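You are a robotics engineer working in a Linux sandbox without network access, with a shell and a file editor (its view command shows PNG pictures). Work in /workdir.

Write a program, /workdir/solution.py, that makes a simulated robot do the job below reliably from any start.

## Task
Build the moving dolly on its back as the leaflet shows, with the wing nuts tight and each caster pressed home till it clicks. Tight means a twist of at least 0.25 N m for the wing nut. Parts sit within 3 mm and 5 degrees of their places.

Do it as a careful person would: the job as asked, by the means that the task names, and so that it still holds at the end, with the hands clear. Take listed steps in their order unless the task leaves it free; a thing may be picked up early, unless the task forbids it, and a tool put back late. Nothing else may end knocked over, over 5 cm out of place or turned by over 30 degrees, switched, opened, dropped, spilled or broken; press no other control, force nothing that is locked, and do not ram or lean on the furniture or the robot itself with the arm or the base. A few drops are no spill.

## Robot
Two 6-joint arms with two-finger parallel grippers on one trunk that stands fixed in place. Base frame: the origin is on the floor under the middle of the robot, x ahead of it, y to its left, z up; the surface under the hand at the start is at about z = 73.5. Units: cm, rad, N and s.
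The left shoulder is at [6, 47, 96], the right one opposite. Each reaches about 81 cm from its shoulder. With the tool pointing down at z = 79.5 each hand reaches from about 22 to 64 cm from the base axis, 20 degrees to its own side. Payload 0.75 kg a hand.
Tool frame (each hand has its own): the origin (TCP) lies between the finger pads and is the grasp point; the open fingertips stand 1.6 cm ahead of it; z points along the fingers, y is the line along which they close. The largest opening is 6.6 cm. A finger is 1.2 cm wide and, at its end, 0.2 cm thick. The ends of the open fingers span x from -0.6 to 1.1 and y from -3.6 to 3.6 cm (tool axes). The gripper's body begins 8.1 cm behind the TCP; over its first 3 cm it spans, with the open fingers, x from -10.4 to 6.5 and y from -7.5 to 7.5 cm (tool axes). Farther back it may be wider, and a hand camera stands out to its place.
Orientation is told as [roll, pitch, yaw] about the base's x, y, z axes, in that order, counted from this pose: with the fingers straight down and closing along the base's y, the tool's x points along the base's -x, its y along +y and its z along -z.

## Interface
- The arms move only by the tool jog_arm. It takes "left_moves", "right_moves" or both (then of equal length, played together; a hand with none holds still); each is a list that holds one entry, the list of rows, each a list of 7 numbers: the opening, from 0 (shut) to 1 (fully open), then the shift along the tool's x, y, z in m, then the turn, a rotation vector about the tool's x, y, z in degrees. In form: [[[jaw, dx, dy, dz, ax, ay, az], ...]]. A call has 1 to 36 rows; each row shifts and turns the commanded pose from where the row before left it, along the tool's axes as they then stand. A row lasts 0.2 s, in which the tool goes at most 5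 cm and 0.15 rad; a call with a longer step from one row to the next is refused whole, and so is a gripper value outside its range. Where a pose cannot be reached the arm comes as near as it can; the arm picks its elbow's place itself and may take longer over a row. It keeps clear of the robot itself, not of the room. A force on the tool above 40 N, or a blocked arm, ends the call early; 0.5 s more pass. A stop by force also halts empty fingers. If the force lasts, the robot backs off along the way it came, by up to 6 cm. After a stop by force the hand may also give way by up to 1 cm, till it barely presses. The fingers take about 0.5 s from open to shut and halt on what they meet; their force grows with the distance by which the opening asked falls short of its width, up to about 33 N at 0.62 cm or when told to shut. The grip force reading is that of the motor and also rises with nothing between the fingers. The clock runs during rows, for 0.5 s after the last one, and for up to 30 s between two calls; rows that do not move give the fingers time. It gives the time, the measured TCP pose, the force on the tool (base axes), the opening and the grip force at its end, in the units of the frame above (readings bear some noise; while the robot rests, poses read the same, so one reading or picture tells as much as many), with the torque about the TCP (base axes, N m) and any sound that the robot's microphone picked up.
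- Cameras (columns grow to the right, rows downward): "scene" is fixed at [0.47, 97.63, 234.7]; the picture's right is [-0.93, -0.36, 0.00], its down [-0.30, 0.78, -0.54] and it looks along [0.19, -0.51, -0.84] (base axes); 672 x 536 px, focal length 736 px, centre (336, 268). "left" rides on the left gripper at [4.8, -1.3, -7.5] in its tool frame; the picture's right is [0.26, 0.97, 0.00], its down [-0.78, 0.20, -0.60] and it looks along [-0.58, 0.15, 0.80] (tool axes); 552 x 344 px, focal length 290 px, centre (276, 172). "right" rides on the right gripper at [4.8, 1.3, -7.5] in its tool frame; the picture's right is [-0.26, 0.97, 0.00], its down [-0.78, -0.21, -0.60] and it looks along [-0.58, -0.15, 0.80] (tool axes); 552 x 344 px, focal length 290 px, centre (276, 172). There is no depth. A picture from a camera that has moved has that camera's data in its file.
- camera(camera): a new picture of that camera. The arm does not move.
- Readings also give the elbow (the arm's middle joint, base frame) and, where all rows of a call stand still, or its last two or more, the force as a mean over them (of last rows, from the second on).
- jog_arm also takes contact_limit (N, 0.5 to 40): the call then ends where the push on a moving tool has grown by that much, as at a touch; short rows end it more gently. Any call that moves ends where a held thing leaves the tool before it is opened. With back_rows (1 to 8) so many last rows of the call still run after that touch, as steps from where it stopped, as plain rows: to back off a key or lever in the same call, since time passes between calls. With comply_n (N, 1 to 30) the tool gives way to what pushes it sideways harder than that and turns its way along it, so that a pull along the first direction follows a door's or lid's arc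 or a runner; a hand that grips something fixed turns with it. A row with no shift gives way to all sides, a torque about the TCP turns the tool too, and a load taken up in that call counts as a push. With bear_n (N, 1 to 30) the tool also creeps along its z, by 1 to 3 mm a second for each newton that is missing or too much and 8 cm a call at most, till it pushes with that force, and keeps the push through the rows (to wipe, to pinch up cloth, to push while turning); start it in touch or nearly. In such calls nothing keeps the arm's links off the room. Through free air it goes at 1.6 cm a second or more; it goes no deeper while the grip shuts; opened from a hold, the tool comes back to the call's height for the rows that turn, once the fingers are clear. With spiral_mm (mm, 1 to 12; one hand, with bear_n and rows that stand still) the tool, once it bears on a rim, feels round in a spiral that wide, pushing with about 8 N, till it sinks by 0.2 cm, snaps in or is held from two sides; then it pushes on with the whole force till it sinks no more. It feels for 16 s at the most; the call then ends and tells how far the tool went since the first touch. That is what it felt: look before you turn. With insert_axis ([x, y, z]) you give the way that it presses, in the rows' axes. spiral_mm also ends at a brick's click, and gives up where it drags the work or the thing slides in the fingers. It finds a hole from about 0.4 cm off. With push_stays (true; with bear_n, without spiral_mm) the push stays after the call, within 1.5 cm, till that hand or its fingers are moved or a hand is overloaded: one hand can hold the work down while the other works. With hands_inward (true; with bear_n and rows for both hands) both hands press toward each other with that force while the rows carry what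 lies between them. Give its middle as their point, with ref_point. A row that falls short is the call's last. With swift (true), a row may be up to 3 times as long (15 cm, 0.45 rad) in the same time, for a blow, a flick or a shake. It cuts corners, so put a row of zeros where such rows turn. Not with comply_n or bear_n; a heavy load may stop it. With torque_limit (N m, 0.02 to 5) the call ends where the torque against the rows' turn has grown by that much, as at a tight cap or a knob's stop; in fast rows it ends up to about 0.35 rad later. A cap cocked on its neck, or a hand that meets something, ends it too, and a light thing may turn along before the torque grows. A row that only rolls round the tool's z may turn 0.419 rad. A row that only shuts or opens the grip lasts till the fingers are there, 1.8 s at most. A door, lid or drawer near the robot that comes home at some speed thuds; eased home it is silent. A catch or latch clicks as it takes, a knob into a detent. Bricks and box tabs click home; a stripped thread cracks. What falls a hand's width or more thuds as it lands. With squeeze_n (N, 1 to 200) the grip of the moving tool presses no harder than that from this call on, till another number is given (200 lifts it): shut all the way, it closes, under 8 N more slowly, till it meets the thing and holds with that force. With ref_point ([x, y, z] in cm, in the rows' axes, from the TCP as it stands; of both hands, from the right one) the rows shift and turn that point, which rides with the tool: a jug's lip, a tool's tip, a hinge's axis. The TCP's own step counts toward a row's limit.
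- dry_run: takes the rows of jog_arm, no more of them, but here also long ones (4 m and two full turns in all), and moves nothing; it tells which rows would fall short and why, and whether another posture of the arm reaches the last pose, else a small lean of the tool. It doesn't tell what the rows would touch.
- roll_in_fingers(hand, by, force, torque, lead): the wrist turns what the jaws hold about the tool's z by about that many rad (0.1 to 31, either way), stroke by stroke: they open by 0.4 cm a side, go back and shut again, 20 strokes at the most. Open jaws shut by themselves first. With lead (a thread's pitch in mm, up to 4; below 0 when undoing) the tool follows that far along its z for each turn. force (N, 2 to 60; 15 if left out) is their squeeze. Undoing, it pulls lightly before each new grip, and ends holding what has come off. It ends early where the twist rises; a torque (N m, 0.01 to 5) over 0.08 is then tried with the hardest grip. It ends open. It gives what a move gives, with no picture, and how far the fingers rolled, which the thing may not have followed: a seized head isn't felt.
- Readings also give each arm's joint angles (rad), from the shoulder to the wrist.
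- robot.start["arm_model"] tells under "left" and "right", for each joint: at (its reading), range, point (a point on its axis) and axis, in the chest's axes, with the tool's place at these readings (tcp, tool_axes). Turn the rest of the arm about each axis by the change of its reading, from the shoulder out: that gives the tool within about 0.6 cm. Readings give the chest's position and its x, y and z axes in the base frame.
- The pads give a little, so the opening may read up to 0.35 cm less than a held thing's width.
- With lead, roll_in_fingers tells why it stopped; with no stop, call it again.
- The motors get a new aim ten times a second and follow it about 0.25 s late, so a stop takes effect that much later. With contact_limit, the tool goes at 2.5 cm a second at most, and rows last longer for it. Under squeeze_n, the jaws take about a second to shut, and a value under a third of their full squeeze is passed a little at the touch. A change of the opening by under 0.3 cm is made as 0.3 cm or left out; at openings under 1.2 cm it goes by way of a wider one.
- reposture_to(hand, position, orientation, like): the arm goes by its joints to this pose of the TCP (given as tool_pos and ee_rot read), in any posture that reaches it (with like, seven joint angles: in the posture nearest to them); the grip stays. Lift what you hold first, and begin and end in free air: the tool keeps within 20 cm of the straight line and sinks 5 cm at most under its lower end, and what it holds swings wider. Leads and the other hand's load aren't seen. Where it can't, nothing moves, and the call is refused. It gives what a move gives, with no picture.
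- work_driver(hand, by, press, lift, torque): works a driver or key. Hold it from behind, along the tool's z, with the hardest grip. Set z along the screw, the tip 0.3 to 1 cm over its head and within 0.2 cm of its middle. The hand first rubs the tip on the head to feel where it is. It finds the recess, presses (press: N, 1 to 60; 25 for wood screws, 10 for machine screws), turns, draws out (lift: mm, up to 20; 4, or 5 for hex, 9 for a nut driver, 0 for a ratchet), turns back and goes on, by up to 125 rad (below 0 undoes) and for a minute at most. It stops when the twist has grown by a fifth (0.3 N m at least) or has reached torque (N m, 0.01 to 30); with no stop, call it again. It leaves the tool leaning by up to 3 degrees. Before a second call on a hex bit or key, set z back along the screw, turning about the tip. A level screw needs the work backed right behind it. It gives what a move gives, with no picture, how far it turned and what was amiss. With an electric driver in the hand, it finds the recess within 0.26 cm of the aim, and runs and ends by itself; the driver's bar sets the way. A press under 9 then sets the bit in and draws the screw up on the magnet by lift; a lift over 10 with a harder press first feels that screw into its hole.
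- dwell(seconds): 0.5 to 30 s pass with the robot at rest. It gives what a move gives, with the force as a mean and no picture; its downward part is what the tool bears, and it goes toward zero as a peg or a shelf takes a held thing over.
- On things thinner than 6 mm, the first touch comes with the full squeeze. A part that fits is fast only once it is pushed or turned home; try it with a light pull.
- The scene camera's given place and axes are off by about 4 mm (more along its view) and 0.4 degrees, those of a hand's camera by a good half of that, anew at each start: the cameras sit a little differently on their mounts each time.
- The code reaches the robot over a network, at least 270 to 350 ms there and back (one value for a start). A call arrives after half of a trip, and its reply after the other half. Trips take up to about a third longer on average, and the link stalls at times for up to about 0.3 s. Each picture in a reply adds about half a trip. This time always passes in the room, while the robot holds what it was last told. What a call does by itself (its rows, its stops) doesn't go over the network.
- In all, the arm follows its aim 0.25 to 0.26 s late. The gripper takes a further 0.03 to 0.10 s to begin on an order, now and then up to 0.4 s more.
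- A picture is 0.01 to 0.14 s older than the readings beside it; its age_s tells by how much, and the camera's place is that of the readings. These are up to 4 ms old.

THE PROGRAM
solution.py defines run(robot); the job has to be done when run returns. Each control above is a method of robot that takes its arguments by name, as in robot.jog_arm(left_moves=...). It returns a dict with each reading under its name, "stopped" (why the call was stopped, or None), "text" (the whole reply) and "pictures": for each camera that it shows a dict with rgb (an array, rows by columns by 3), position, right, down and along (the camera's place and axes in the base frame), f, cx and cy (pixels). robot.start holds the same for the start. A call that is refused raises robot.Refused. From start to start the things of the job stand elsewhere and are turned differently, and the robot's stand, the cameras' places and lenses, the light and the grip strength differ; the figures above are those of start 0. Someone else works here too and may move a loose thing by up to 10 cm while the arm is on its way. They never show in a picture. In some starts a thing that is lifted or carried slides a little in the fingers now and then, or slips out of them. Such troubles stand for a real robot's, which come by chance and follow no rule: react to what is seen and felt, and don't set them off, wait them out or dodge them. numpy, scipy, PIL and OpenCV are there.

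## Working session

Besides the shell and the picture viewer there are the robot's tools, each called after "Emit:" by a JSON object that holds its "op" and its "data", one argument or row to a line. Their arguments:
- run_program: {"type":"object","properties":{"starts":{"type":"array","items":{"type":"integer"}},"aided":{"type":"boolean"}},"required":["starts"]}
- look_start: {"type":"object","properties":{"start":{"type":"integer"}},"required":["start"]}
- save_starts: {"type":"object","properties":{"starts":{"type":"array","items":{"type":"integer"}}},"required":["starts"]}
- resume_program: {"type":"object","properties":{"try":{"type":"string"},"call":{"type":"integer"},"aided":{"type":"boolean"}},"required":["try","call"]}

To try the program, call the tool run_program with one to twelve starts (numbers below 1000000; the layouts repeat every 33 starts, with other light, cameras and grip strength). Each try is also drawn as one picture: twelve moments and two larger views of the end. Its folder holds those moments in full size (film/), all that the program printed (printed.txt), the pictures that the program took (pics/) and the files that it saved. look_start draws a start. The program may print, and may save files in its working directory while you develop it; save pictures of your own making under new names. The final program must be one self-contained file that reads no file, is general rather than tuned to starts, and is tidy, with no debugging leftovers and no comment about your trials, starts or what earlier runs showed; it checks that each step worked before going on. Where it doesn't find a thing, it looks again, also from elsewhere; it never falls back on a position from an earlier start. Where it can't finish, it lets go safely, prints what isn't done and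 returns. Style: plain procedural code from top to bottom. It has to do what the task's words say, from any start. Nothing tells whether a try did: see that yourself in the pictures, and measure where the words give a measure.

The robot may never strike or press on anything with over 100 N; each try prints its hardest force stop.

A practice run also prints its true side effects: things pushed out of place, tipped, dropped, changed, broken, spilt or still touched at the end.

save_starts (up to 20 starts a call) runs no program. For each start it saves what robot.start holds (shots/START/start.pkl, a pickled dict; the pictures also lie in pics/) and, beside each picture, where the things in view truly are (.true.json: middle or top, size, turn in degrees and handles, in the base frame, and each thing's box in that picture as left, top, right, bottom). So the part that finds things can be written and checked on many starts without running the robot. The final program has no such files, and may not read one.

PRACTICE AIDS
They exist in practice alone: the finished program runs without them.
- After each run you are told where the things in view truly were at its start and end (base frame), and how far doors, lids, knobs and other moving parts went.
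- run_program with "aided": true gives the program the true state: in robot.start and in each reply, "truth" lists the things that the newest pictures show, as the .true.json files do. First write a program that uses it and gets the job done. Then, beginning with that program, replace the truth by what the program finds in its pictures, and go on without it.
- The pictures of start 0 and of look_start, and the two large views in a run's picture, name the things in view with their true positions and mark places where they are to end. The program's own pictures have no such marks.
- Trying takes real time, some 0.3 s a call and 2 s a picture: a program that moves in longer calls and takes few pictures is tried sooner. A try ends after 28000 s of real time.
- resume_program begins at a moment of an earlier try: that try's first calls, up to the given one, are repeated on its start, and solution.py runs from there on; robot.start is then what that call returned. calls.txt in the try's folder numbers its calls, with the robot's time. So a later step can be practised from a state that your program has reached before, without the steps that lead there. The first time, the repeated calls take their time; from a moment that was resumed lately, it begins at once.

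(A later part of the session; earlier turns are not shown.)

```bash
cd /workdir && cat src/p3_vision.py src/p4_room.py
```

```text
# ---------------------------------------------------------------- fitting shapes to the edges in pictures

OPPONENT = np.array([[.33, .34, .33], [2, -2, 0], [0, 2, -2.]])


def square(R):
    u, _, v = np.linalg.svd(R)
    return u @ v


def view_of(picture):
    axes = np.array([picture['right'], picture['down'], picture['along']]).T
    return dict(T=frame(square(axes), picture['position']), f=picture['f'], robot=[],
                centre=np.array([picture['cx'], picture['cy']]) - 0.5, rgb=picture['rgb'],
                image=cv2.GaussianBlur(picture['rgb'].astype(np.float32), (0, 0), 0.6))


def project(view, points):
    p = apply(inv(view['T']), points)
    return p[..., :2] / np.maximum(p[..., 2:], 1e-3) * view['f'] + view['centre']


def rays_of(view, pixels):
    flat = (np.asarray(pixels, float) - view['centre']) / view['f']
    return unit(np.concatenate([flat, np.ones(flat.shape[:-1] + (1,))], axis=-1)) @ view['T'][:3, :3].T


def aimed_at(rays, mid, size):
    return np.flatnonzero(rays @ mid > np.sqrt(mid @ mid - size ** 2)) if mid @ mid > size ** 2 else np.arange(len(rays))


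def cast(eye, rays, things):
    """For each ray the depth, material, face normal and number of the thing that it meets first."""
    depth, stuff = np.full(len(rays), 1e4), np.full(len(rays), TABLE)
    face, owner = np.zeros((len(rays), 3)), np.full(len(rays), -1)
    for k, thing in enumerate(things):
        near = aimed_at(rays, thing['T'][:3, 3] - eye, RADIUS[thing['kind']])
        origin, ways = apply(inv(thing['T']), eye), rays[near] @ thing['T'][:3, :3]
        for s in SHAPES[thing['kind']] if len(near) else []:
            some = aimed_at(ways, s['mid'] - origin, s['size'])
            if not len(some):
                continue
            slope = ways[some] @ s['planes'][:, :3].T + 1e-12
            at = -(s['planes'][:, :3] @ origin + s['planes'][:, 3]) / slope
            entries = np.where(slope < 0, at, -1e9)
            first, entry, some = entries.argmax(1), entries.max(1), near[some]
            hit = (entry < np.where(slope > 0, at, 1e9).min(1)) & (entry > 0) & (entry < depth[some])
            some = some[hit]
            depth[some], stuff[some], owner[some] = entry[hit], s['stuff'], k
            face[some] = s['planes'][first[hit], :3] @ thing['T'][:3, :3].T
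    return depth, stuff, face, owner


def outline(thing, eye):
    """Points on a thing's edges and on the limbs of its round bodies, with the ways these run."""
    points, ways = [], []
    for s in SHAPES[thing['kind']]:
        points.append(s['points'])
        ways.append(s['ways'])
        if s['cone']:
            T, r0, z0, r1, z1 = s['cone']
            x, y, z = apply(inv(thing['T'] @ T), eye)
            half = np.arccos(np.clip((r0 + (r1 - r0) * (z - z0) / (z1 - z0)) / np.hypot(x, y), -1, 1))
            n = max(1, round((z1 - z0) / 0.25))
            for a in np.arctan2(y, x) + np.array([half, -half]) if 0 < half < PI else []:
                low, high = apply(T, [[r0 * np.cos(a), r0 * np.sin(a), z0], [r1 * np.cos(a), r1 * np.sin(a), z1]])
                points.append(low + (high - low) * (np.arange(n)[:, None] + 0.5) / n)
                ways.append(np.tile(unit(high - low), (n, 1)))
    return apply(thing['T'], np.vstack(points)), np.vstack(ways) @ thing['T'][:3, :3].T


def edges(view, used, others, reach):
    """The visible edge points of the used things, and how well the picture shows such an edge across each."""
    eye, (height, width) = view['T'][:3, 3], view['image'].shape[:2]
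    things = used + without(others + view['robot'], *used)
    lines = [outline(thing, eye) for thing in used]
    who = np.concatenate([np.full(len(points), k) for k, (points, _) in enumerate(lines)])
    points, ways = np.vstack([p for p, _ in lines]), np.vstack([w for _, w in lines])
    pixels, depth = project(view, points), (points - eye) @ view['T'][:3, 2]
    along = project(view, points + 0.01 * ways) - pixels
    ok = (depth > 1) & (pixels > 3).all(1) & (pixels < [width - 4, height - 4]).all(1) & (abs(along).sum(1) > 1e-4)
    points, who, pixels, along, depth = points[ok], who[ok], pixels[ok], unit(along[ok]), depth[ok]
    across = along @ [[0, 1], [-1, 0]]
    probes = np.vstack([pixels + k * across for k in (0, -1.1, 1.1, -4, 4)])
    far, stuff, face, owner = (a.reshape(5, len(points), *a.shape[1:]) for a in cast(eye, rays_of(view, probes), things))
    fingers = used[0]['kind'] == 'finger'
    crease = ((face[1] * face[2]).sum(1) < 0.75) | (abs(far[1] - far[2]) > 0.6 + 0.02 * depth)
    ok = (far[0] > np.linalg.norm(points - eye, axis=1) - 0.12) & ((owner[1] == who) | (owner[2] == who))
    ok &= (stuff[1] != stuff[2]) if fingers else ((stuff[1] != stuff[2]) | crease) & (stuff != ROBOT).all(0)
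    if not ok.any():
        return None
    points, who, pixels, along, depth, across = (a[ok] for a in (points, who, pixels, along, depth, across))
    before, after = stuff[1, ok], stuff[2, ok]
    track = pixels[:, None] + np.arange(-reach - 1, reach + 1.01, 0.5)[:, None] * across[:, None]
    profile = sum(cv2.remap(view['image'], (track + k * along[:, None]).astype(np.float32), None, cv2.INTER_LINEAR,
                            borderMode=cv2.BORDER_REPLICATE) for k in (-1, 0, 1)) / 3
    slope = (profile[:, 2:] - profile[:, :-2]) / (cv2.blur(profile, (13, 1))[:, 1:-1] + 25) @ OPPONENT.T
    step = (TINT[after] - TINT[before]) * [1, 2, 2]
    step[((before == STEEL) | (after == STEEL)) & (abs(step[:, 0]) < 0.7) | (before + after == TABLE + PINE), 0] = 0
    sure = np.linalg.norm(step, axis=1) > 0.35
    see_through = ((before == HOLE) | (after == HOLE)) & bool(used[0]['held'])
    score = np.where((sure & ~see_through)[:, None], np.einsum('psc,pc->ps', slope, unit(step)), abs(slope[..., 0])).clip(0)
    pull = np.c_[across, -(across * (pixels - view['centre'])).sum(1) / view['f']] * (view['f'] / depth)[:, None]
    return dict(points=points, who=who, pixels=pixels, score=score, weight=np.where(sure, 1.0, 0.35),
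                pull=pull @ view['T'][:3, :3].T)


def ridges(score, offsets, near, width):
    """For each edge point the best ridge of its score near a given offset: where it lies and how clear it is."""
    mid = score[:, 1:-1]
    strength = mid / (mid + 0.06) * (mid >= score[:, :-2]) * (mid > score[:, 2:])
    j = (np.sqrt(mid) * strength * np.exp(-0.5 * ((offsets[1:-1] - near[:, None]) / width) ** 2)).argmax(1)
    i = np.arange(len(j))
    a, b, c = score[i, j], score[i, j + 1], score[i, j + 2]
    return offsets[j + 1] + 0.25 * (a - c) / np.minimum(a - 2 * b + c, -1e-9) * (strength[i, j] > 0), strength[i, j]


def rough_step(found, A, moved, reach):
    """A random search for the motion that lays the most edge points on edges of the picture."""
    soft = found['score'] / (found['score'] + 0.12) * found['weight'][:, None]
    pool, spread = np.zeros((1, A.shape[1])), 1.0
    for blur in (reach / 5, reach / 8, reach / 12, reach / 20):
        field = cv2.GaussianBlur(cv2.dilate(soft, np.ones((1, 2 * int(blur) + 1))), (0, 1), max(blur, 1.5))
        field[:, [0, -1]] = 0
        tries = np.vstack([pool, pool[RANDOM.integers(len(pool), size=1000)] + spread * RANDOM.normal(size=(1000, A.shape[1]))])
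        at = np.clip(((tries @ A.T + reach + 0.5) * 2 + 0.5).astype(int), 0, field.shape[1] - 1)
        value = field[np.arange(len(A)), at].mean(1) - 0.002 * ((tries + moved) ** 2).sum(1)
        pool, spread = tries[np.argsort(-value)[:20]], spread * 0.4
    return pool[0]


def fit(views, used, others, freedoms, reaches=(8, 4, 2.5)):
    """Moves the used things till their edges lie on those in the views.

    A freedom is (things that move together, frame of that motion, spread of its six parts). Each used thing gets
    its 'match' (the share of its visible edge that is found) and 'seen' (how much edge is visible).
    Returns the covariance of the motions, or None where too little is in view."""
    spread = np.concatenate([f[2] for f in freedoms])
    moved = np.zeros(len(spread))
    for thing in used:
        thing.update(match=0.0, seen=0.0)
    for reach in reaches:
        found = [e for e in (edges(view, used, others, reach) for view in views) if e]
        if sum(len(e['who']) for e in found) < 8:
            return None
        found = {key: np.concatenate([e[key] for e in found]) for key in found[0]}
        columns = []
        for members, P, _ in freedoms:
            moves = np.array([any(thing is m for m in members) for thing in used])[found['who'], None]
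            columns += [moves * found['pull'] @ P[:3, :3],
                        moves * np.cross(found['points'] - P[:3, 3], found['pull']) @ P[:3, :3]]
        A, offsets = np.hstack(columns) * spread, np.arange(-reach - 0.5, reach + 0.51, 0.5)
        x, width = np.zeros(len(spread)), reach / 2
        if reach > 12:
            x, width = rough_step(found, A, moved, reach), max(reach / 8, 1.5)
        for _ in range(6):
            at, strength = ridges(found['score'], offsets, A @ x, width)
            trust = found['weight'] * strength / (1 + ((at - A @ x) / (0.6 * width)) ** 2) ** 2 / max(width, 1) ** 2
            stiffness = (A.T * trust) @ A + np.eye(len(x))
            x, width = np.linalg.solve(stiffness, (A.T * trust) @ at - moved), max(width * 0.75, 0.8)
        moved += x
        for (members, P, _), six in zip(freedoms, (x * spread).reshape(-1, 6)):
            for thing in members:
                thing['T'] = P @ motion(six) @ inv(P) @ thing['T']
    good = (abs(at - A @ x) < 1.2) & (strength > 0.35)
    for k, thing in enumerate(used):
        weight = found['weight'] * (found['who'] == k)
        thing.update(seen=weight.sum(), match=(weight * good).sum() / max(weight.sum(), 1e-6))
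    STATE['drawn'] = dict(pixels=found['pixels'], good=good)  # DEV
    return inv(stiffness) * np.outer(spread, spread)


# ---------------------------------------------------------------- free room round the hand

CELL, MAP_ORIGIN, MAP_SIZE, MAP_LEVELS, FAR_ENOUGH = 0.25, np.array([8.0, -72.0]), np.array([320, 576]), 72, 8.0


def hand_cloud():
    """Points on the hand as (x, y, z, the way they move on opening, padding)."""
    points = []
    for z in (1.59, 1.2, 0.7, 0.1, -0.6, -1.5, -2.8, -4.3):
        k = (1.59 - z) / 5.89
        x0, x1, inner, outer = -0.19 - 2.12 * k, 0.78 + 1.2 * k, 0.58 * k, 0.2 + 2.58 * k
        for side in (-1, 1):
            points += [(x, side * y, z, side, 0.4 * k) for x, y in
                       ((x0, inner), (x1, inner), (x0, outer), (x1, outer), ((x0 + x1) / 2, outer))]
    points += [(3.3, side * y, -5.3, side, 0.4) for y in (0.7, 2.5) for side in (-1, 1)]
    points += [(x, y, -8.1, 0, 0.4) for x in (-3, 0, 3) for y in (-7.5, -4, 0, 4, 7.5)]
    points += [(x, y, z, 0, 0.8) for x, z in ((-6, -9), (-10.4, -9), (-10.4, -14)) for y in (-2.4, 2.4)]
    points += [(6.3, y, z, 0, 0.5) for y in (-2.2, 2.2) for z in (-7.2, -9.2)]
    points += [(0, 0, z, 0, 3.8) for z in (-14, -18, -22)]
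    return np.array(points)


def body_cloud(kind):
    points = np.vstack([s['points'] for s in SHAPES[kind]])
    points = np.vstack([points, points * dict(spine=(1, 0, 1), rail=(0, 1, 1)).get(kind, 1)])
    return points[np.unique(np.floor(points / 0.9), axis=0, return_index=True)[1]]


HAND_CLOUD = hand_cloud()
CLOUDS = {kind: body_cloud(kind) for kind in ('deck', 'leaflet', 'stand', 'spine', 'rail', 'nut', 'ring', 'caster')}


def cells_of(points):
    cells = ((points[..., :2] - MAP_ORIGIN) / CELL + 0.5).astype(np.int32)
    return cells[..., 0].clip(0, MAP_SIZE[0] - 1), cells[..., 1].clip(0, MAP_SIZE[1] - 1)


def room_of(things, steep):
    """A height map of the things and, level by level, the distance to them; height counts steep times."""
    tops = np.full(MAP_SIZE, TABLE_Z, np.float32)
    for thing in things:
        i, j = cells_of(apply(thing['T'], CORNERS[thing['kind']]))
        i, j = (a.ravel() for a in np.meshgrid(np.arange(i.min(), i.max() + 1), np.arange(j.min(), j.max() + 1)))
        eye = thing['T'][:3, 3] + [0, 0, 500]
        rays = unit(np.c_[MAP_ORIGIN + CELL * np.c_[i, j], np.full(len(i), TABLE_Z + 2)] - eye)
        tops[i, j] = np.maximum(tops[i, j], eye[2] + cast(eye, rays, [thing])[0] * rays[:, 2])
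    gaps, below = [], np.full(MAP_SIZE, FAR_ENOUGH, np.float32)
    for level in TABLE_Z + 0.05 + CELL * np.arange(MAP_LEVELS):
        below = np.minimum(below + steep * CELL, FAR_ENOUGH)
        if level < tops.max():
            below = np.minimum(below, CELL * (cv2.distanceTransform((tops <= level).astype(np.uint8), cv2.DIST_L2, 5) - 0.5))
        gaps.append(below)
    return dict(tops=tops, gaps=np.array(gaps), steep=steep)


def platform_gap(points):
    x, y, z = np.moveaxis(points, -1, 0)
    return np.minimum(np.maximum(x - PLATFORM_X, z - PLATFORM_Z), np.maximum(np.hypot(x - 6, abs(y) - 47) - 7.5, z - 101))


def gap_at(room, points):
    """How far points are from anything."""
    i, j = cells_of(points)
    level = ((points[..., 2] - TABLE_Z) / CELL + 0.5).astype(np.int32).clip(0, MAP_LEVELS - 1)
    gap = np.minimum(room['gaps'][level, i, j], room['steep'] * (points[..., 2] - room['tops'][i, j]))
    for leaflet in all_of('leaflet'):
        x, y, z = np.moveaxis(apply(inv(leaflet['T']), points), -1, 0)
        gap = np.minimum(gap, np.maximum(np.maximum(0.88 * (LEAFLET_SLOPE * z - x), abs(y) - LEAFLET_HALF), z - LEAFLET_HEIGHT) - 1)
    return np.minimum(gap, platform_gap(points))


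def hand_points(tools, opening):
    points = HAND_CLOUD[:, :3] + np.asarray(opening)[..., None, None] / 2 * HAND_CLOUD[:, 3:4] * [0, 1, 0]
    return apply(tools, points)


def hand_gap(room, hand, q, opening):
    """The hand's least gap. The robot also keeps off its platform by the motors' reckoning."""
    gap = np.minimum(gap_at(room, hand_points(tool_at(hand, q), opening) - HAND_CLOUD[:, 4:] * [0, 0, 0.5]),
                     platform_gap(hand_points(forward(hand, q), opening)) + 0.3)
    return (gap - HAND_CLOUD[:, 4]).min(axis=-1)


def room_for(*free, steep=3):
    """The room among all things but the given ones and those in a hand."""
    return room_of([t for t in others_than(*free) if not t['held'] and t['kind'] != 'leaflet'], steep)
```

```bash
cd /workdir && cat src/p5_moves.py src/p6a_looks.py
```

```text
# ---------------------------------------------------------------- moving the arms

FULL_OPEN = 6.6
WEIGHT = dict(spine=1.8, rail=2.3, nut=0.1, ring=0.3, caster=1.2)
PLAY = np.array([2.0, 5.5, 3.4, 2.6, 2.5, 2.6]) / 1000
GIVE = np.array([2.2, 2.2, 2.2, 10, 10, 10]) / 1000
SHOWS_FRICTION = np.array([False, True, True, True, True, False])


def take_reading(reply):
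    for hand in SIDE:
        told = frame(Rotation.from_euler('xyz', reply[hand + '_ee_rot']).as_matrix(), reply[hand + '_tool_pos']) @ DOWN
        STATE[hand].update(q=inverse(hand, told), width=reply[hand + '_width'], grasp=reply[hand + '_grasp_force'],
                           force=np.array(reply[hand + '_force']), torque=np.array(reply[hand + '_wrist_torque']))
    for thing in STATE['things']:
        if thing['held']:
            thing['T'] = tool_of(thing['held']) @ thing['grip']


def held_by(hand):
    return next((thing for thing in STATE['things'] if thing['held'] == hand), None)


def load_of(hand):
    return WEIGHT[held_by(hand)['kind']] if held_by(hand) else 0.0


def slack_of(hand, q):
    """How far each joint sags under gravity, and the play that friction leaves it to either side of that."""
    links, load = chain(hand, q), load_of(hand)
    elbow, wrist, tool = (((links[k] - links[0])[..., :3, 3] * links[0][..., :3, 0]).sum(-1) for k in (2, 3, 5))
    outer, sag = 0.328 * (wrist - elbow) + 0.246 * (tool - wrist), np.zeros(np.shape(q))
    sag[..., 1] = (0.447 * elbow + outer + 0.04 * load * tool) / 1000
    sag[..., 2] = (0.86 * outer + 0.04 * load * (tool - elbow)) / 1000
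    return sag, PLAY + sag * [0, 0.43, 0.29, 0, 0, 0]


def felt_way(hand):
    """Where each joint stands in its play, by the motors' torques: from -1 to 1 in free air, beyond that in touch."""
    arm = STATE[hand]
    links, (sag, play) = chain(hand, arm['q']), slack_of(hand, arm['q'])
    wrist, tool, lift = links[3][:3, 3], links[5][:3, 3], [0, 0, load_of(hand)]
    torque = np.array([(T[:3, 2] * SIDE[hand] if k in (0, 3, 5) else -T[:3, 1]) @
                       (arm['torque'] + (np.cross(wrist - T[:3, 3], arm['force']) + np.cross(tool - T[:3, 3], lift)) / 100)
                       for k, T in enumerate(links)]) + sag * [0, 29, 15, 0, 0, 0]
    friction = np.array([0.5, 0.31 + 66 * sag[1], 0.66, 0.07, 0.16, 0.08])
    way = (torque / friction).clip(-1, 1)
    return np.where(SHOWS_FRICTION | (abs(way) == 1), way + (torque - way * friction) * GIVE / play, 0)


def order_for(hand, q, way):
    sag, play = slack_of(hand, q)
    return forward(hand, q - sag + play * way)


def rest_for(hand, orders):
    """Where the joints come to rest in free air on a straight move to each of these orders."""
    q, asked = STATE[hand]['q'], inverse(hand, orders)
    sag, play = slack_of(hand, asked)
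    return q.clip(asked + sag - play, asked + sag + play)


def send(hand, steps, opening=None, touching=False, **options):
    """Plays steps (shift and rotation vector in the tool's axes), then works out what the motors now aim at."""
    arm = STATE[hand]
    if opening is not None:
        arm['opening'] = float(np.clip(opening, 0, FULL_OPEN))
    for first in range(0, len(steps), 36):
        some, before = np.array(steps[first:first + 36], float), arm['q']
        rows = np.c_[np.full(len(some), arm['opening'] / FULL_OPEN), some[:, :3] / 100, np.degrees(some[:, 3:])]
        reply = STATE['robot'].jog_arm(**{hand + '_moves': [rows.tolist()]}, **options)
        take_reading(reply)
        STATE['clicked'] |= any(word in reply['text'].partition('heard:')[2] for word in ('snap', 'click'))
        reply['short'] = 'out of reach' in reply['text']
        for step in some:
            arm['order'] = arm['order'] @ motion(step)
        expected = rest_for(hand, arm['order'])  # DEV
        if reply['stopped'] or reply['short']:
            break
    (sag, play), felt, moved = slack_of(hand, arm['q']), felt_way(hand), arm['q'] - before
    way = (inverse(hand, arm['order']) + sag - arm['q']) / play
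    if reply['stopped'] or reply['short'] or 'bear_n' in options:
        way = felt
    elif not touching:
        trust = SHOWS_FRICTION * (1.0 if abs(moved[:5]).max() > 0.15 else 0.5)
        way = (1 - trust) * way.clip(-1, 1) + trust * felt.clip(-1, 1)
        way = np.where((abs(moved) > 0.003) & (abs(moved) < 0.15) & (way * moved > 0), np.sign(moved), way)
    arm.update(way=way, order=order_for(hand, arm['q'], way))
    trace_reply(hand, reply, expected, felt)  # DEV
    return reply


def went_through(reply):
    return not (reply['stopped'] or reply['short'])


def steps_between(A, B, step=4.5):
    six = six_of(inv(A) @ B)
    n = int(max(np.linalg.norm(six[:3]) / step, np.linalg.norm(six[3:]) / 0.14)) + 1
    poses = np.array([A @ motion(six * k / n) for k in range(n + 1)])
    return list(six_of(inv(poses[:-1]) @ poses[1:]))


def drive(hand, path, opening=None, **options):
    """Runs the joints along a path, leading each by its sag and play."""
    arm = STATE[hand]
    q, way, order, steps = arm['q'], arm['way'].clip(-1, 1), arm['order'], []
    for target in path:
        way, q = np.clip(way + (target - q) / 0.0015, -1, 1), target
        steps += steps_between(order, order_for(hand, q, way))
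        order = order_for(hand, q, way)
    return send(hand, steps, opening, **options)


def glide(hand, T, step=1.5, **options):
    """Takes the tool to T in a straight line; False where that is out of reach or the call was stopped."""
    path = joints_for(hand, line(tool_of(hand), T, step))
    if path[:, 2].min() < 0.3 or path[:, 4].min() < 0.12 or abs(path[:, 5]).max() > 3.04:
        return False
    return went_through(drive(hand, path, **options))


def shove(hand, by, step=0.4, **options):
    """Shifts the order by so much in the base's axes, without turning it."""
    n = int(np.linalg.norm(by) / step) + 1
    return send(hand, [np.r_[by @ STATE[hand]['order'][:3, :3] / n, 0, 0, 0]] * n, **options)


def nudge(hand, T, point=(0, 0, 1), step=0.4, **options):
    """Brings a point of the tool to where T has it by a plain shift, which the arm follows best."""
    goal = apply(T, point)
    best = goal - apply(tool_of(hand), point)
    for spread in (0.6, 0.25, 0.1, 0.04):
        tries = np.vstack([best, best + spread * RANDOM.normal(size=(300, 3))])
        off = apply(tool_at(hand, rest_for(hand, shift(*tries.T) @ STATE[hand]['order'])), point) - goal
        best = tries[(np.linalg.norm(off * [1, 1, 0.5], axis=1) + 0.03 * np.linalg.norm(tries, axis=1)).argmin()]
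    went_through(shove(hand, best, step, **options))
    off = apply(tool_of(hand), point) - goal
    trace('nudged', off)  # DEV
    return off


def settle(hand, T, point=(0, 0, 1), across=0.08, height=0.15, tries=4):
    """Nudges till the point reads close to where T has it."""
    off = apply(tool_of(hand), point) - apply(T, point)
    for _ in range(tries):
        if np.hypot(*off[:2]) < across and abs(off[2]) < height:
            break
        off = nudge(hand, T, point)
    return abs(off).max() < 0.5


def pressing(hand):
    """How hard the tool presses down beyond what friction reads as."""
    return STATE[hand]['force'][2] + load_of(hand) - 3.0


def give_under(hand, force):
    """How far the joints give when the fingers press straight down with this force."""
    links = chain(hand, STATE[hand]['q'])
    return GIVE * [(-SIDE[hand] * T[:3, 2] if k in (0, 3, 5) else T[:3, 1]) @ np.cross(links[5][:3, 3] - T[:3, 3], [0, 0, -force / 100])
                   for k, T in enumerate(links)]


def stroke(hand, by, force=0):
    """Moves the tool slowly by so much while it presses down."""
    path = joints_for(hand, line(tool_of(hand), shift(*by) @ tool_of(hand), 0.3))
    return went_through(drive(hand, path + give_under(hand, force), touching=True))


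def haul(hand, by, force=0):
    """Moves the tool by so much along the table against a drag, adding to the order what the soft joints give way."""
    arm, way, goal = STATE[hand], unit(by), tool_of(hand)[:3, 3] + by
    for _ in range(16):
        rest = (goal - tool_of(hand)[:3, 3]) @ way
        if rest < 0.45 or apart(arm['order'], forward(hand, arm['q'])) > 5.5 or np.hypot(*arm['force'][:2]) > 30:
            break
        lift = 0.03 * (pressing(hand) - force) if force else 0
        if not went_through(shove(hand, way * min(rest, 1) + [0, 0, lift], 0.3, touching=True)):
            break


def ease(hand):
    """Takes the strain out of the joints, so that the arm has no reason to creep."""
    arm = STATE[hand]
    send(hand, steps_between(arm['order'], order_for(hand, arm['q'], 0), 1.5))


def work_jaws(hand, opening, **options):
    return send(hand, np.zeros((2, 6)), opening, **options)


def roll(hand, angle, pace=0.4, **options):
    """Turns the wrist's last joint alone; a positive angle is clockwise, seen from the arm."""
    n = int(abs(angle) / pace) + 1
    return send(hand, [np.zeros(6)] * ('opening' in options) + [[0, 0, 0, 0, 0, angle / n]] * n, **options)


def joint_line(hand, qa, qb):
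    tools = forward(hand, np.linspace(qa, qb, 9))
    steps = six_of(inv(tools[:-1]) @ tools[1:])
    n = int(8 * max(np.linalg.norm(steps[:, :3], axis=1).max() / 3.2, np.linalg.norm(steps[:, 3:], axis=1).max() / 0.12)) + 1
    return np.linspace(qa, qb, n + 1)[1:]


def raised(hand, q, z):
    """The arm's joints with the tool at least at height z, drawn in as far as the reach needs."""
    T = tool_at(hand, q)
    inward = unit(np.array([6, 47 * SIDE[hand]]) - T[:2, 3])
    for draw in (0, 1, 2, 4, 6):
        up = joints_for(hand, shift(*(inward * draw), max(z - T[2, 3], 0)) @ T)
        if up[2] > 0.4:
            break
    return up.clip(np.minimum(JOINT_LOW, q), np.maximum(JOINT_HIGH, q))


def path_gaps(room, hand, path, opening):
    gaps, load = hand_gap(room, hand, path, opening), held_by(hand)
    if load:
        gaps = np.minimum(gaps, gap_at(room, apply(tool_at(hand, path) @ load['grip'], CLOUDS[load['kind']])).min(axis=-1))
    return gaps


def travel(hand, T, opening=None):
    """Takes the tool to T over the things on the table, by the lowest way that leaves room."""
    arm, room = STATE[hand], room_for(steep=1)
    qa, qb = arm['q'], joints_for(hand, T)
    width = max(arm['width'], opening or 0)
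    best = (-np.inf, None)
    for z in (0, 82, 84, 86, 89, 92, 96, 101):
        for draw in (0, 0.25, -0.25):
            ua, ub = raised(hand, qa, z), raised(hand, qb, z)
            middle = (ua + ub) / 2 + draw * np.array([0, -1, 1, 0, 0, 0])
            stops = [qa, ua, middle.clip(JOINT_LOW, JOINT_HIGH), ub, qb]
            path = np.vstack([joint_line(hand, a, b) for a, b in zip(stops, stops[1:]) if abs(a - b).max() > 1e-4] + [[qb]])
            fine = np.vstack([[qa], np.linspace(np.vstack([[qa], path[:-1]]), path, 4, axis=1)[:, 1:].reshape(-1, 6)])
            gaps, tools = path_gaps(room, hand, fine, width), tool_at(hand, fine)
            needed = np.minimum(gaps[0] + 0.5 * apart(tools, tools[0]), gaps[-1] + 0.5 * apart(tools, tools[-1])) - 0.4
            spare = (gaps - np.minimum(needed, 2.2)).min()
            if spare > best[0]:
                best = (spare, path)
            if spare >= 0:
                break
        if spare >= 0:
            break
    trace('travel', hand, z, draw, round(best[0], 2), len(best[1]))  # DEV
    return went_through(drive(hand, best[1], opening))


def park(hand):
    if not STATE[hand]['parked']:
        STATE[hand]['parked'] = travel(hand, shift(27, 52 * SIDE[hand], 100) @ DOWN, FULL_OPEN)


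def take_turn(hand):
    """One arm works at a time; the other waits at its own side."""
    park('left' if hand == 'right' else 'right')
    STATE[hand]['parked'] = False


# ---------------------------------------------------------------- looking

ERROR_SPREAD = np.array([.012, .006, .006] + [.04] * 3 + [.25, .25, .7] + [.06] * 3 + [.004] * 3)


def told_mount(hand):
    s = SIDE[hand]
    return frame(square(np.array([[0.2558 * s, -0.7756, -0.5771], [0.9667, 0.2054 * s, 0.1525 * s], [0, -0.597, 0.8023]])),
                 [4.77, -1.26 * s, -7.52])


def find_mount(hand, picture):
    """Where the camera truly sits on the hand, from the open fingers in its picture."""
    view = dict(view_of(picture), T=told_mount(hand))
    fingers = fingers_at(np.eye(4), STATE[hand]['width'])
    fit([view], fingers, [], [(fingers, view['T'], [0.2] * 3 + [0.003] * 3)], (20, 8, 4))
    trace('mount', hand, [round(f['match'], 2) for f in fingers])  # DEV
    return shift(0, STATE[hand]['width'] / 2) @ inv(fingers[0]['T']) @ view['T']


def robot_in_view(camera, tool=None):
    """The parts of the robot that may hide something from a camera."""
    parts = [new_thing('platform', np.eye(4))]
    for hand in SIDE:
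        links = chain(hand, STATE[hand]['q'])
        parts.append(new_thing('foot', links[0]))
        if hand == camera:
            parts += fingers_at(tool, STATE[hand]['width'])
        else:
            parts += [new_thing('link', links[1]), new_thing('link', links[2]), new_thing('palm', links[5])]
            parts += fingers_at(links[5], STATE[hand]['width'])
    return parts


def look(camera):
    view = view_of(STATE['robot'].camera(camera=camera)['pictures'][camera])
    if camera in SIDE:
        view['q'] = inverse(camera, view['T'] @ inv(told_mount(camera)))
        view['tool'] = tool_at(camera, view['q'])
        view['T'] = view['tool'] @ STATE[camera]['mount']
    return dict(view, camera=camera, robot=robot_in_view(camera, view.get('tool')))


def assembly():
    return [STATE['deck']] + [thing for thing in STATE['things'] if thing['seat'] is not None]


def move_assembly(T):
    change = T @ inv(STATE['deck']['T'])
    for thing in assembly():
        thing['T'] = change @ thing['T']


def flat_at(x, y, yaw):
    return shift(x, y, TABLE_Z) @ rz(yaw)


def level_assembly():
    T = STATE['deck']['T']
    move_assembly(flat_at(T[0, 3], T[1, 3], yaw_of(T)))


def solve_errors(sights):
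    """Both arms' errors and the deck's place, from where each picture puts its hand over the deck."""
    T = STATE['deck']['T']
    spread = np.r_[ERROR_SPREAD, ERROR_SPREAD, 3, 3, 0.2]
    start = np.r_[np.zeros(30), T[0, 3], T[1, 3], yaw_of(T)]

    def misfit(x):
        values, rows = start + x * spread, [x]
        for errors, hand in zip((values[:15], values[15:30]), SIDE):
            own = [s for s in sights if s['hand'] == hand]
            if own:
                eyes = tool_at(hand, np.array([s['q'] for s in own]), errors) @ STATE[hand]['mount']
                off = six_of(inv(eyes) @ flat_at(*values[30:]) @ inv(np.array([s['deck'] for s in own])))
                off = np.einsum('nij,nj->ni', np.array([s['weight'] for s in own]), off)
                rows.append((off / (1 + (off ** 2).sum(1, keepdims=True) / 25) ** 0.25).ravel())
        return np.concatenate(rows)

    result = least_squares(misfit, np.zeros(33), max_nfev=40)
    values = start + result.x * spread
    STATE['left']['errors'], STATE['right']['errors'] = values[:15], values[15:30]
    move_assembly(flat_at(*values[30:]))
    return np.linalg.norm(result.fun[33:].reshape(-1, 6), axis=1)


def sight_deck(hand, sights):
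    """Adds to the sights where the deck lies in the hand's camera."""
    view, deck = look(hand), STATE['deck']
    known = sum(s['hand'] == hand for s in sights)
    for spread, reaches in (([0.5] * 3 + [0.015] * 3, (20, 8, 4, 2.5)), ([1] * 3 + [0.04] * 3, (48, 12, 6, 3)),
                            ([2] * 3 + [0.06] * 3, (80, 24, 8, 3)))[known < 2:]:
        seen = dict(deck)
        doubt = fit([view], [seen], others_than(deck), [([seen], view['T'], spread)], reaches)
        trace_view('sight', view, seen)  # DEV
        if doubt is not None and seen['match'] > 0.72 and seen['seen'] > 50:
            doubt = doubt + np.diag([0.03] * 3 + [0.0012] * 3) ** 2
            sights.append(dict(hand=hand, q=view['q'], deck=inv(view['T']) @ seen['T'],
                               weight=np.linalg.cholesky(inv(doubt)).T))
            off = solve_errors(sights)
            trace('errors', off.round(1), STATE[hand]['errors'].round(3))  # DEV
            return True
    return False


def viewpoint(hand, target, distance, heading, tilt, roll=0.0):
    """A tool pose whose camera has the target in the part of its picture that the fingers leave free."""
    return shift(*target) @ rz(heading) @ ry(-tilt) @ DOWN @ rz(roll) @ shift(-4.8 + 0.4 * distance, 0, 7.5 - distance)


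def calibrate(hand, sights):
    """Looks at the deck from postures that differ in every joint."""
    s, wanted = SIDE[hand], len(sights) + 8
    take_turn(hand)
    room = room_for(steep=1)
    x, y = STATE['deck']['T'][:2, 3]
    n = 600
    poses = np.array([viewpoint(hand, (x + a, y + s * b, 75), d, -s * heading, tilt, roll) for a, b, d, heading, tilt, roll in
                      RANDOM.uniform([-8, 2, 21, -1, -0.25, -1.2], [4, 16, 30, 2.2, 0.5, 1.2], (n, 6))])
    q = joints_for(hand, poses)
    ok = in_range(q) & (q[:, 2] > 0.55) & (q[:, 4] > 0.5) & (abs(q[:, 5]) < 2.6) & (poses[:, 2, 3] > 87)
    ok &= hand_gap(room, hand, q, FULL_OPEN) > 2
    q, used = q[ok], [STATE[hand]['q']]
    for _ in range(14):
        scale = np.array([2, 2, 1.5, 1.5, 1.5, 0.7])
        novelty = np.linalg.norm((q[:, None] - np.array(used)) * scale, axis=2).min(1)
        used.append(q[np.argmax(novelty - 0.35 * abs(q - STATE[hand]['q']).max(1))])
        travel(hand, tool_at(hand, used[-1]), FULL_OPEN)
        sight_deck(hand, sights)
        if len(sights) == wanted:
            break
    return len(sights) > wanted - 4
```

```bash
cd /workdir && cat src/p6b_finding.py
```

```text
# ---------------------------------------------------------------- finding things

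def resting(kind, up):
    """The pose of a thing that lies on a top with its own direction up pointing upward."""
    T = frame(Rotation.align_vectors([[0, 0, 1]], [up])[0].as_matrix(), 0)
    return shift(z=-apply(T, CORNERS[kind])[:, 2].min()) @ T


RESTS = {kind: [resting(kind, (0, 0, 1))] for kind in ('deck', 'stand', 'spine', 'rail', 'nut', 'ring')}
RESTS['caster'] = [resting('caster', (-0.18, side * 0.98, -0.08)) for side in (1, -1)]
RESTS['caster'].append(np.eye(4))
RESTS['leaflet'] = [np.eye(4)]
COLOUR = dict(deck=PINE, leaflet=PAPER, stand=PINE, spine=BLUE, rail=TEAK, ring=RED, caster=TYRE, nut=STEEL)
MATCH = dict(deck=0.65, leaflet=0.6, stand=0.55, spine=0.6, rail=0.6, nut=0.55, ring=0.6, caster=0.6)
# The materials in light and shade, against the table: log brightness, red over green, green over blue.
PAINTS = np.array([(0, 0, 0, TABLE), (-0.45, 0, 0, TABLE), (-0.15, 0.145, 0.27, PINE), (-0.6, 0.17, 0.25, PINE), (-0.7, 0.32, 0.33, TEAK),
                   (-1.2, 0.34, 0.28, TEAK), (-0.48, -0.33, -0.4, BLUE), (-0.85, 0.88, 0.06, RED), (-1.15, 0, -0.02, TYRE)])
FIRST_MATCH = dict(nut=0.75, ring=0.75, caster=0.68)
COUNT = dict(deck=1, leaflet=1, stand=1, spine=1, rail=2, nut=4, ring=4, caster=4)
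HEART = dict(caster=WHEEL, nut=(0, 0, 1.1), ring=(0, 0, 0))
LENGTHWISE = dict(spine=np.eye(3)[0], rail=np.eye(3)[1], stand=np.eye(3)[1])
TABLE_LOW, TABLE_HIGH = np.array([16, -62]), np.array([80, 64])


def stencil_of(kind, rest):
    """Points on a resting thing's own colour, and points just beside it."""
    corners, step = apply(rest, CORNERS[kind]), min(0.2 + RADIUS[kind] / 40, 0.6)
    rim = (2, 4) if kind == 'leaflet' else (0.6, 1.3)
    x, y = np.meshgrid(*(np.arange(corners[:, k].min() - rim[1], corners[:, k].max() + rim[1], step) for k in (0, 1)))
    points = np.c_[x.ravel(), y.ravel(), np.zeros(x.size)]
    rays = unit(points - [0, 0, 2000])
    depth, stuff, _, _ = cast(np.array([0, 0, 2000]), rays, [new_thing(kind, rest)])
    points[:, 2] = 2000 + depth * rays[:, 2]
    inside = points[stuff == COLOUR[kind]]
    far, nearest = cKDTree(inside[:, :2]).query(points[:, :2])
    points[:, 2] = inside[nearest, 2]
    beside = points[(far > rim[0]) & (far < rim[1])]
    return [RANDOM.choice(some, 50 + int(6 * RADIUS[kind])) for some in (inside, beside)]


STENCILS = {kind: stencil_of(kind, RESTS[kind][0]) for kind in COLOUR}


def on_table(points):
    return ((points[..., :2] > TABLE_LOW) & (points[..., :2] < TABLE_HIGH)).all(axis=-1)


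def foreseen(view, things):
    """For each pixel the material, owner and point that the known things make it show."""
    height, width = view['image'].shape[:2]
    rays, eye = rays_of(view, np.stack(np.meshgrid(np.arange(width), np.arange(height)), axis=-1).reshape(-1, 2)), view['T'][:3, 3]
    depth, stuff, _, owner = cast(eye, rays, things)
    depth = np.minimum(depth, (eye[2] - TABLE_Z) / np.maximum(-rays[:, 2], 1e-3))
    return stuff.reshape(height, width), owner.reshape(height, width), (eye + depth[:, None] * rays).reshape(height, width, 3)


def grown(mask, pixels):
    return cv2.dilate(mask.astype(np.uint8), cv2.getStructuringElement(cv2.MORPH_ELLIPSE, (2 * pixels + 1,) * 2)) > 0


def paints_of(view, bare):
    """The material that each pixel's colour speaks for, and where there is fine grey detail."""
    logs = np.log(view['image'] + 8)
    tints = np.dstack([logs.mean(axis=2), logs[..., 0] - logs[..., 1], logs[..., 1] - logs[..., 2]])
    white = STATE['white'].get(view['camera'], np.array([5.3, 0.07, 0.12]))
    if bare.sum() > 4000:
        white = np.median(tints[bare & (tints[..., 0] >= np.median(tints[bare, 0]))], axis=0)
        STATE['white'][view['camera']] = white
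    paint = PAINTS[(((tints[:, :, None] - white - PAINTS[:, :3]) * [0.3, 1, 1]) ** 2).sum(axis=3).argmin(axis=2), 3]
    smooth = cv2.GaussianBlur(tints[..., 0], (0, 0), 0.8)
    detail = cv2.morphologyEx(smooth, cv2.MORPH_GRADIENT, np.ones((3, 3))) > 0.11
    return paint, detail & ((paint == TABLE) | (paint == TYRE))


def stencil_scores(view, clues, stencil, poses):
    """From 1.5, where the clues fill the stencil and end at its edge, down to -1.5."""
    means = []
    for points in stencil:
        u, v = np.moveaxis(project(view, apply(poses, points)) + 1.5, -1, 0)
        means.append(clues[v.clip(0, len(clues) - 1).astype(int), u.clip(0, clues.shape[1] - 1).astype(int)].mean(axis=-1))
    return means[0] - 0.5 * means[1]


def lay_stencil(view, clues, kind, tops, seeds):
    """The level pose that lays a kind's stencil best on the clues, by a random search from points that show its colour."""
    stencil, clues, eye = STENCILS[kind], np.pad(clues, 1), view['T'][:3, 3]
    yaws = RANDOM.uniform(-1, 1, 3000) * (0.6 if kind == 'leaflet' else PI)
    marks, seeds = (rz(yaws)[:, :3, :3] @ RANDOM.choice(stencil[0], 3000)[..., None])[..., 0], RANDOM.choice(seeds, 3000)
    places = np.c_[(seeds + (eye - seeds) * marks[:, 2:] / (eye[2] - seeds[:, 2:]) - marks)[:, :2], yaws]
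    for spread in (0, 1, 1, 0.6, 0.4, 0.25, 0.15):
        if spread:
            noise = spread * RANDOM.normal(size=(500, 3)) * [0.5 + RADIUS[kind] / 10, 0.5 + RADIUS[kind] / 10, 0.12]
            places = np.vstack([places, RANDOM.choice(places, 500) + noise])
        poses = shift(places[:, 0], places[:, 1], tops[cells_of(places)]) @ rz(places[:, 2])
        scores = stencil_scores(view, clues, stencil, poses) - 3 * ~on_table(places)
        best = np.argsort(-scores)[:12]
        places = places[best]
    return scores[best[0]], poses[best[0]]


def guesses(kind, pose):
    """The poses that a resting thing may have whose colour lies as the stencil does."""
    rest = RESTS[kind][0]
    if kind == 'nut':
        return [pose @ rz(k * PI / 6) @ rest for k in range(6)]
    if kind != 'caster':
        return [pose @ rest]
    wheel = apply(pose @ rest, WHEEL)
    poses = [shift(*wheel[:2], pose[2, 3]) @ rz(k * PI / 6) @ shift(*-apply(r, WHEEL)[:2]) @ r for r in RESTS[kind][:2] for k in range(12)]
    holes = [stand['T'] @ shift(0, y, STAND_TOP) for stand in all_of('stand') for y in STAND_HOLES]
    return poses + [hole @ rz(k * PI / 6) for hole in holes if np.hypot(*(hole[:2, 3] - wheel[:2])) < 4.5 for k in range(12)]


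def matches(thing):
    return thing['match'] > MATCH[thing['kind']] and thing['seen'] > 8


def fit_loose(view, thing, slack, turn=None, tilt=None, polish=(3, 2.5)):
    """A copy of a thing that is fitted to the view, as it may have slid, turned and tilted so far."""
    trial, tilt = dict(thing), tilt or (0.08 if thing['kind'] == 'caster' or lean_of(thing['T']) > 0.05 else 0.01)
    spread = [slack, slack, 0.1 + tilt * max(RADIUS[thing['kind']] / 2 - 2, 1), tilt, tilt, turn or slack / max(RADIUS[thing['kind']], 3) * 1.5]
    reach = int(1.8 * slack * view['f'] / apart(view['T'], thing['T'])) + 6
    near = [t for t in others_than(thing) if apart(t['T'], thing['T']) < RADIUS[t['kind']] + RADIUS[thing['kind']] + 10]
    doubt = fit([view], [trial], near, [([trial], level_at(thing['T']), spread)], (reach, 6, *polish))
    return dict(trial, doubt=np.inf if doubt is None else np.sqrt(doubt[0, 0] + doubt[1, 1]))


def merit(thing):
    return thing['seen'] * (thing['match'] - 0.5)


def swung(view, caster):
    """The best fit of a caster whose wheel is known better than the way its fork points."""
    swings = (shift(*WHEEL) @ HALF_TURNS[:, None] @ ry(np.arange(20) * PI / 10) @ shift(*np.negative(WHEEL))).reshape(-1, 4, 4)
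    poses = caster['T'] @ swings
    trials = [dict(caster, T=T) for T in poses[apply(poses, CORNERS['caster'])[..., 2].min(axis=1) > TABLE_Z - 1.2]] + [caster]
    for keep in (41, 8, 3):
        trials = sorted((fit_loose(view, t, 0.25, 0.1, 0.1) for t in trials[-keep:]), key=merit)
    return trials[-1]


def sunk(T, kind, tops):
    """How deep the points of a thing would lie in what is under it."""
    points = apply(T, CLOUDS[kind])
    return tops[cells_of(points)] - points[:, 2]


def tumbled(view, kind, pose, shows, tops):
    """The best fit of a small thing in any attitude, for one that leans on something or has fallen."""
    eye, heart = view['T'][:3, 3], apply(pose @ RESTS[kind][0], HEART[kind])
    pixels, middle = np.argwhere(shows)[:, ::-1], project(view, heart)
    for _ in range(3):
        away = np.linalg.norm(pixels - middle, axis=1)
        middle = pixels[away <= away.min() + 3 * view['f'] / np.linalg.norm(heart - eye)].mean(axis=0)
    ray, top, trials = rays_of(view, middle), min(pose[2, 3], TABLE_Z + DECK_TOP * (apart(pose, STATE['deck']['T']) < 23)), []
    for k, quaternion in enumerate(RANDOM.normal(size=(dict(caster=300, nut=150, ring=30)[kind], 4))):
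        T = frame(Rotation.from_quat(quaternion).as_matrix(), 0) @ shift(*np.negative(HEART[kind]))
        T = shift(*(eye + ray * (top - apply(T, CORNERS[kind])[:, 2].min() - eye[2]) / ray[2])) @ T
        for _ in range(2 * (k % 2)):
            T = shift(*ray * sunk(T, kind, tops).max() / ray[2]) @ T
        if kind != 'caster' or T[2, 2] > -0.5:
            trials.append(fit_loose(view, new_thing(kind, T), 0.5, 0.25, 0.25, ()))
    for keep in (16, 4):
        trials = [fit_loose(view, t, 0.3, 0.15, 0.15) for t in sorted(trials, key=merit)[-keep:]]
    return swung(view, max(trials, key=merit)) if kind == 'caster' else max(trials, key=merit)


def propped(view, thing, pose):
    """The best fit of a long part that lies aslant on other things, if there are any under it."""
    kind, tops = thing['kind'], room_for()['tops']
    eye, along, trials = view['T'][:3, 3], LENGTHWISE[kind], []
    if tops[cells_of(apply(thing['T'], 1.2 * CLOUDS[kind]))].max() < TABLE_Z + 0.5:
        return thing
    for slide, pitch, roll in RANDOM.uniform(-1, 1, (100, 3)) * [8, 0.16, 0.3]:
        T = pose @ RESTS[kind][0] @ motion(np.r_[slide * along, pitch * np.cross(along, (0, 0, 1)) + roll * along])
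        trials.append(new_thing(kind, shift(*(eye - T[:3, 3]) * sunk(T, kind, tops).max() / (eye[2] - T[2, 3])) @ T))
    for keep, slack in ((100, 1.5), (12, 1), (4, 0.4)):
        trials = sorted((fit_loose(view, t, slack, 0.05, slack / 15) for t in trials[-keep:]), key=merit)
    return trials[-1]


def end_in_view(view, thing, clues):
    """Whether the clues tell how far along its own length a long thing lies."""
    slid = [dict(thing, T=thing['T'] @ shift(*slide * LENGTHWISE[thing['kind']])) for slide in (0, 3, -3)]
    cover = [clues[foreseen(view, [t])[1] == 0].sum() for t in slid]
    return cover[0] > max(cover[1:]) + 100


def discover(view, kinds):
    """Adds to the known things those of the given kinds that the view shows and that are not yet accounted for."""
    stuff, _, points = foreseen(view, view['robot'] + STATE['things'])
    paint, detail = paints_of(view, (stuff == TABLE) & on_table(points))
    hidden = grown(grown(stuff == ROBOT, 8) & np.isin(paint, (TYRE, TABLE)) & (view['image'].mean(axis=2) < 120), 3)
    near = np.linalg.norm(points - view['T'][:3, 3], axis=2) < 50
    tops = room_of([t for t in STATE['things'] if t['seat'] is not None or t['kind'] in ('deck', 'stand')], 1)['tops']
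    for kind in kinds:
        if kind == 'leaflet':
            shows = grown(detail, 4) & ~grown(stuff == PINE, 4)
        elif kind == 'nut':
            shows = grown(detail & ~grown(np.isin(stuff, (STEEL, TYRE, HUB, HOLE, PAPER)), 6) & ~grown(paint == TEAK, 3), 1)
            shows &= ~(grown(stuff == TABLE, 4) & grown(stuff != TABLE, 4))
        else:
            shows = (paint == COLOUR[kind]) & ~grown((stuff == COLOUR[kind]) | (stuff == PAPER), 3)
        for _ in range(8):
            seeds = points[shows & ~hidden & on_table(points - [20 * (kind == 'leaflet'), 0, 0]) & (near | (kind in ('deck', 'leaflet')))]
            if len(seeds) < 30 or COUNT[kind] == len(all_of(kind)) == 1:
                break
            score, pose = lay_stencil(view, np.where(hidden, 0, np.where(shows, 1, -1)), kind, tops, seeds)
            if score < (0.8 if kind == 'nut' else 0.45):
                break
            best = max((fit_loose(view, new_thing(kind, T), 0.4 + RADIUS[kind] / 20, 0.2 if RADIUS[kind] < 8 else 0.05)
                        for T in guesses(kind, pose)), key=merit)
            plain = new_thing(kind, pose @ RESTS[kind][0])
            if best['match'] < 0.75 and kind in HEART and len(all_of(kind)) < COUNT[kind] and share_in_view(view, plain, []) > 0.9:
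                best = max(best, tumbled(view, kind, pose, shows & ~hidden, tops), key=merit)
                trace('tumbled')  # DEV
            elif best['match'] < 0.85 and kind in ('spine', 'rail') and len(all_of(kind)) < COUNT[kind] and score > 0.75:
                best = max(best, propped(view, best, pose), key=merit)
                trace('propped')  # DEV
            good = matches(best) and best['doubt'] < (2.5 if kind == 'leaflet' else 0.4) and best['match'] > FIRST_MATCH.get(kind, 0)
            if good and kind in HEART:
                good = (sunk(best['T'], kind, tops) > 0.7).mean() < 0.35
            if good and kind in LENGTHWISE:
                good = end_in_view(view, best, np.where(paint == stuff, -1, 1) * ((np.isin(stuff, (TABLE, PINE)) | shows) & ~hidden))
            trace('found' if good else 'rejected', kind, best['T'][:3, 3], 'score %.2f match %.2f seen %.0f doubt %.2f lean %.0f' % (score, best['match'], best['seen'], best['doubt'], np.degrees(lean_of(best['T']))))  # DEV
            covered, owner, _ = foreseen(view, [best if good else plain])
            shows &= ~grown(owner == 0, 4)
            if good:
                STATE['things'].append(best)
                stuff = np.where(owner == 0, covered, stuff)


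def loose(kind=None):
    return [t for t in others_than(STATE['deck']) if t['seat'] is None and not t['held'] and kind in (None, t['kind'])]


def forget(thing):
    STATE.update(things=others_than(thing), missed=thing['T'][:2, 3])
    thing['held'] = None


def in_picture(view, points, margin):
    pixels = project(view, points)
    return ((pixels > margin) & (pixels < np.array(view['image'].shape[1::-1]) - margin)).all(axis=-1)


def share_in_view(view, thing, others):
    points, eye = apply(thing['T'], CLOUDS[thing['kind']]), view['T'][:3, 3]
    depth = cast(eye, unit(points - eye), view['robot'] + others)[0]
    return (in_picture(view, points, 3) & (depth > np.linalg.norm(points - eye, axis=1) - 0.4)).mean()


def levelled(thing):
    """A thing's pose without the small errors in tilt and height that lying on a level top rules out."""
    T = thing['T']
    for rest in RESTS[thing['kind']]:
        for top in (TABLE_Z, TABLE_Z + DECK_TOP, TABLE_Z + STAND_TOP):
            if rest[2, :3] @ T[2, :3] > 0.997 and abs(T[2, 3] - rest[2, 3] - top) < 0.5:
                return frame(rz(yaw_of(T @ inv(rest)))[:3, :3] @ rest[:3, :3], [T[0, 3], T[1, 3], top + rest[2, 3]])
    return T


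def take_in(view):
    """Brings what is known of the loose things up to date with a view."""
    for thing in sorted(loose(), key=lambda t: apart(t['T'], view['T'])):
        share = share_in_view(view, thing, others_than(thing))
        if share > 0.2 and apart(thing['T'], view['T']) < 45 + RADIUS[thing['kind']]:
            thing['T'] = levelled(thing)
            trial = fit_loose(view, thing, 1.5 if thing['kind'] == 'leaflet' else 0.6)
            if thing['kind'] == 'caster' and matches(trial) and trial['seen'] > 100 and levelled(thing) is thing['T']:
                trial = swung(view, trial)
            trace('refit', thing['kind'], trial['T'][:3, 3], 'by %.2f share %.2f match %.2f seen %.0f doubt %.2f' % (apart(trial['T'], thing['T']), share, trial['match'], trial['seen'], trial['doubt']), 'lean %.0f' % np.degrees(lean_of(trial['T'])))  # DEV
            if matches(trial) and trial['doubt'] < 0.3:
                thing['T'] = trial['T']
            elif not matches(trial) and share > max(trial['match'] + 0.15, 0.4) and thing['kind'] != 'leaflet':
                trace('FORGET', thing['kind'], thing['T'][:3, 3])  # DEV
                forget(thing)
    trace_look('take_in', view)  # DEV
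    discover(view, ('leaflet', 'stand', 'spine', 'rail', 'ring', 'caster', 'nut'))


def patch(x0, x1, y0, y1):
    """A grid of points on the table."""
    x, y = np.meshgrid(np.arange(max(x0, 20), min(x1, 76), 2.5), np.arange(max(y0, -59), min(y1, 60), 2.5))
    return np.c_[x.ravel(), y.ravel(), np.full(x.size, TABLE_Z + 1)]


def lookouts(hand, points):
    """Poses high over the things, and which of the points the hand's camera sees well from each."""
    targets = RANDOM.choice(points, 700)
    outward = np.arctan2(targets[:, 1] - 47 * SIDE[hand], targets[:, 0] - 6)
    poses = np.array([viewpoint(hand, target, distance, heading + turn, tilt, roll) for target, heading, (distance, turn, tilt, roll) in
                      zip(targets, outward, RANDOM.uniform([22, -1.9, -0.3, -0.6], [33, 1.9, 0.6, 0.6], (700, 4)))])
    q = joints_for(hand, poses)
    poses = poses[in_range(q) & (q[:, 2] > 0.55) & (poses[:, 2, 3] > 88) & (poses[:, 0, 3] < 64) & (hand_gap(room_for(steep=1), hand, q, FULL_OPEN) > 3.5)]
    eyes = poses @ STATE[hand]['mount']
    across, down, depth = np.moveaxis(apply(inv(eyes), points), -1, 0)
    height, far = eyes[:, 2, 3:] - TABLE_Z, np.linalg.norm([across, down, depth], axis=0)
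    past_platform = points[:, 0] + (eyes[:, 0, 3:] - points[:, 0]) * (PLATFORM_Z - TABLE_Z) / height > PLATFORM_X + 3
    return poses, (abs(across) < 0.8 * depth) & (abs(down / depth + 0.25) < 0.23) & (far < np.minimum(42, 1.45 * height)) & past_platform


def survey(hand, points, enough=lambda: False):
    """Looks over points of the table, as far as the hand gets to see them, or till enough is found."""
    take_turn(hand)
    poses, sees = lookouts(hand, points)
    unseen = sees.any(axis=0)
    while (sees & unseen).sum(axis=1).max() > min(2, len(points) / 40) and not enough():
        k = np.argmax((sees & unseen).sum(axis=1) / (3 + abs(joints_for(hand, poses) - STATE[hand]['q']).max(axis=1)))
        travel(hand, poses[k], FULL_OPEN)
        take_in(look(hand))
        unseen &= ~sees[k]


def all_found():
    return all(len(all_of(kind)) >= n for kind, n in COUNT.items() if kind != 'leaflet')


def survey_table(enough=lambda: False):
    for hand, points in (('left', patch(0, 70, 0, 99)), ('right', patch(0, 99, -99, 0))):
        if not enough():
            survey(hand, points, enough)


def find_deck():
    """Finds the deck with the scene camera or else with a hand's, and names its ends from right to left."""
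    for hand in SIDE:
        park(hand)
    discover(look('scene'), ('deck', 'leaflet'))
    for hand, y in (('right', -12), ('left', 18), ('right', 0), ('left', 6)):
        if not all_of('deck'):
            take_turn(hand)
            travel(hand, viewpoint(hand, (38, y, TABLE_Z), 36, -0.7 * SIDE[hand], 0.1), FULL_OPEN)
            discover(look(hand), ('deck', 'leaflet'))
    for deck in all_of('deck'):
        STATE['deck'] = dict(deck, T=deck['T'] @ rz(PI * (yaw_of(deck['T']) > 0)))
        STATE['things'] = [STATE['deck']] + others_than(deck)
    return bool(all_of('deck'))
```

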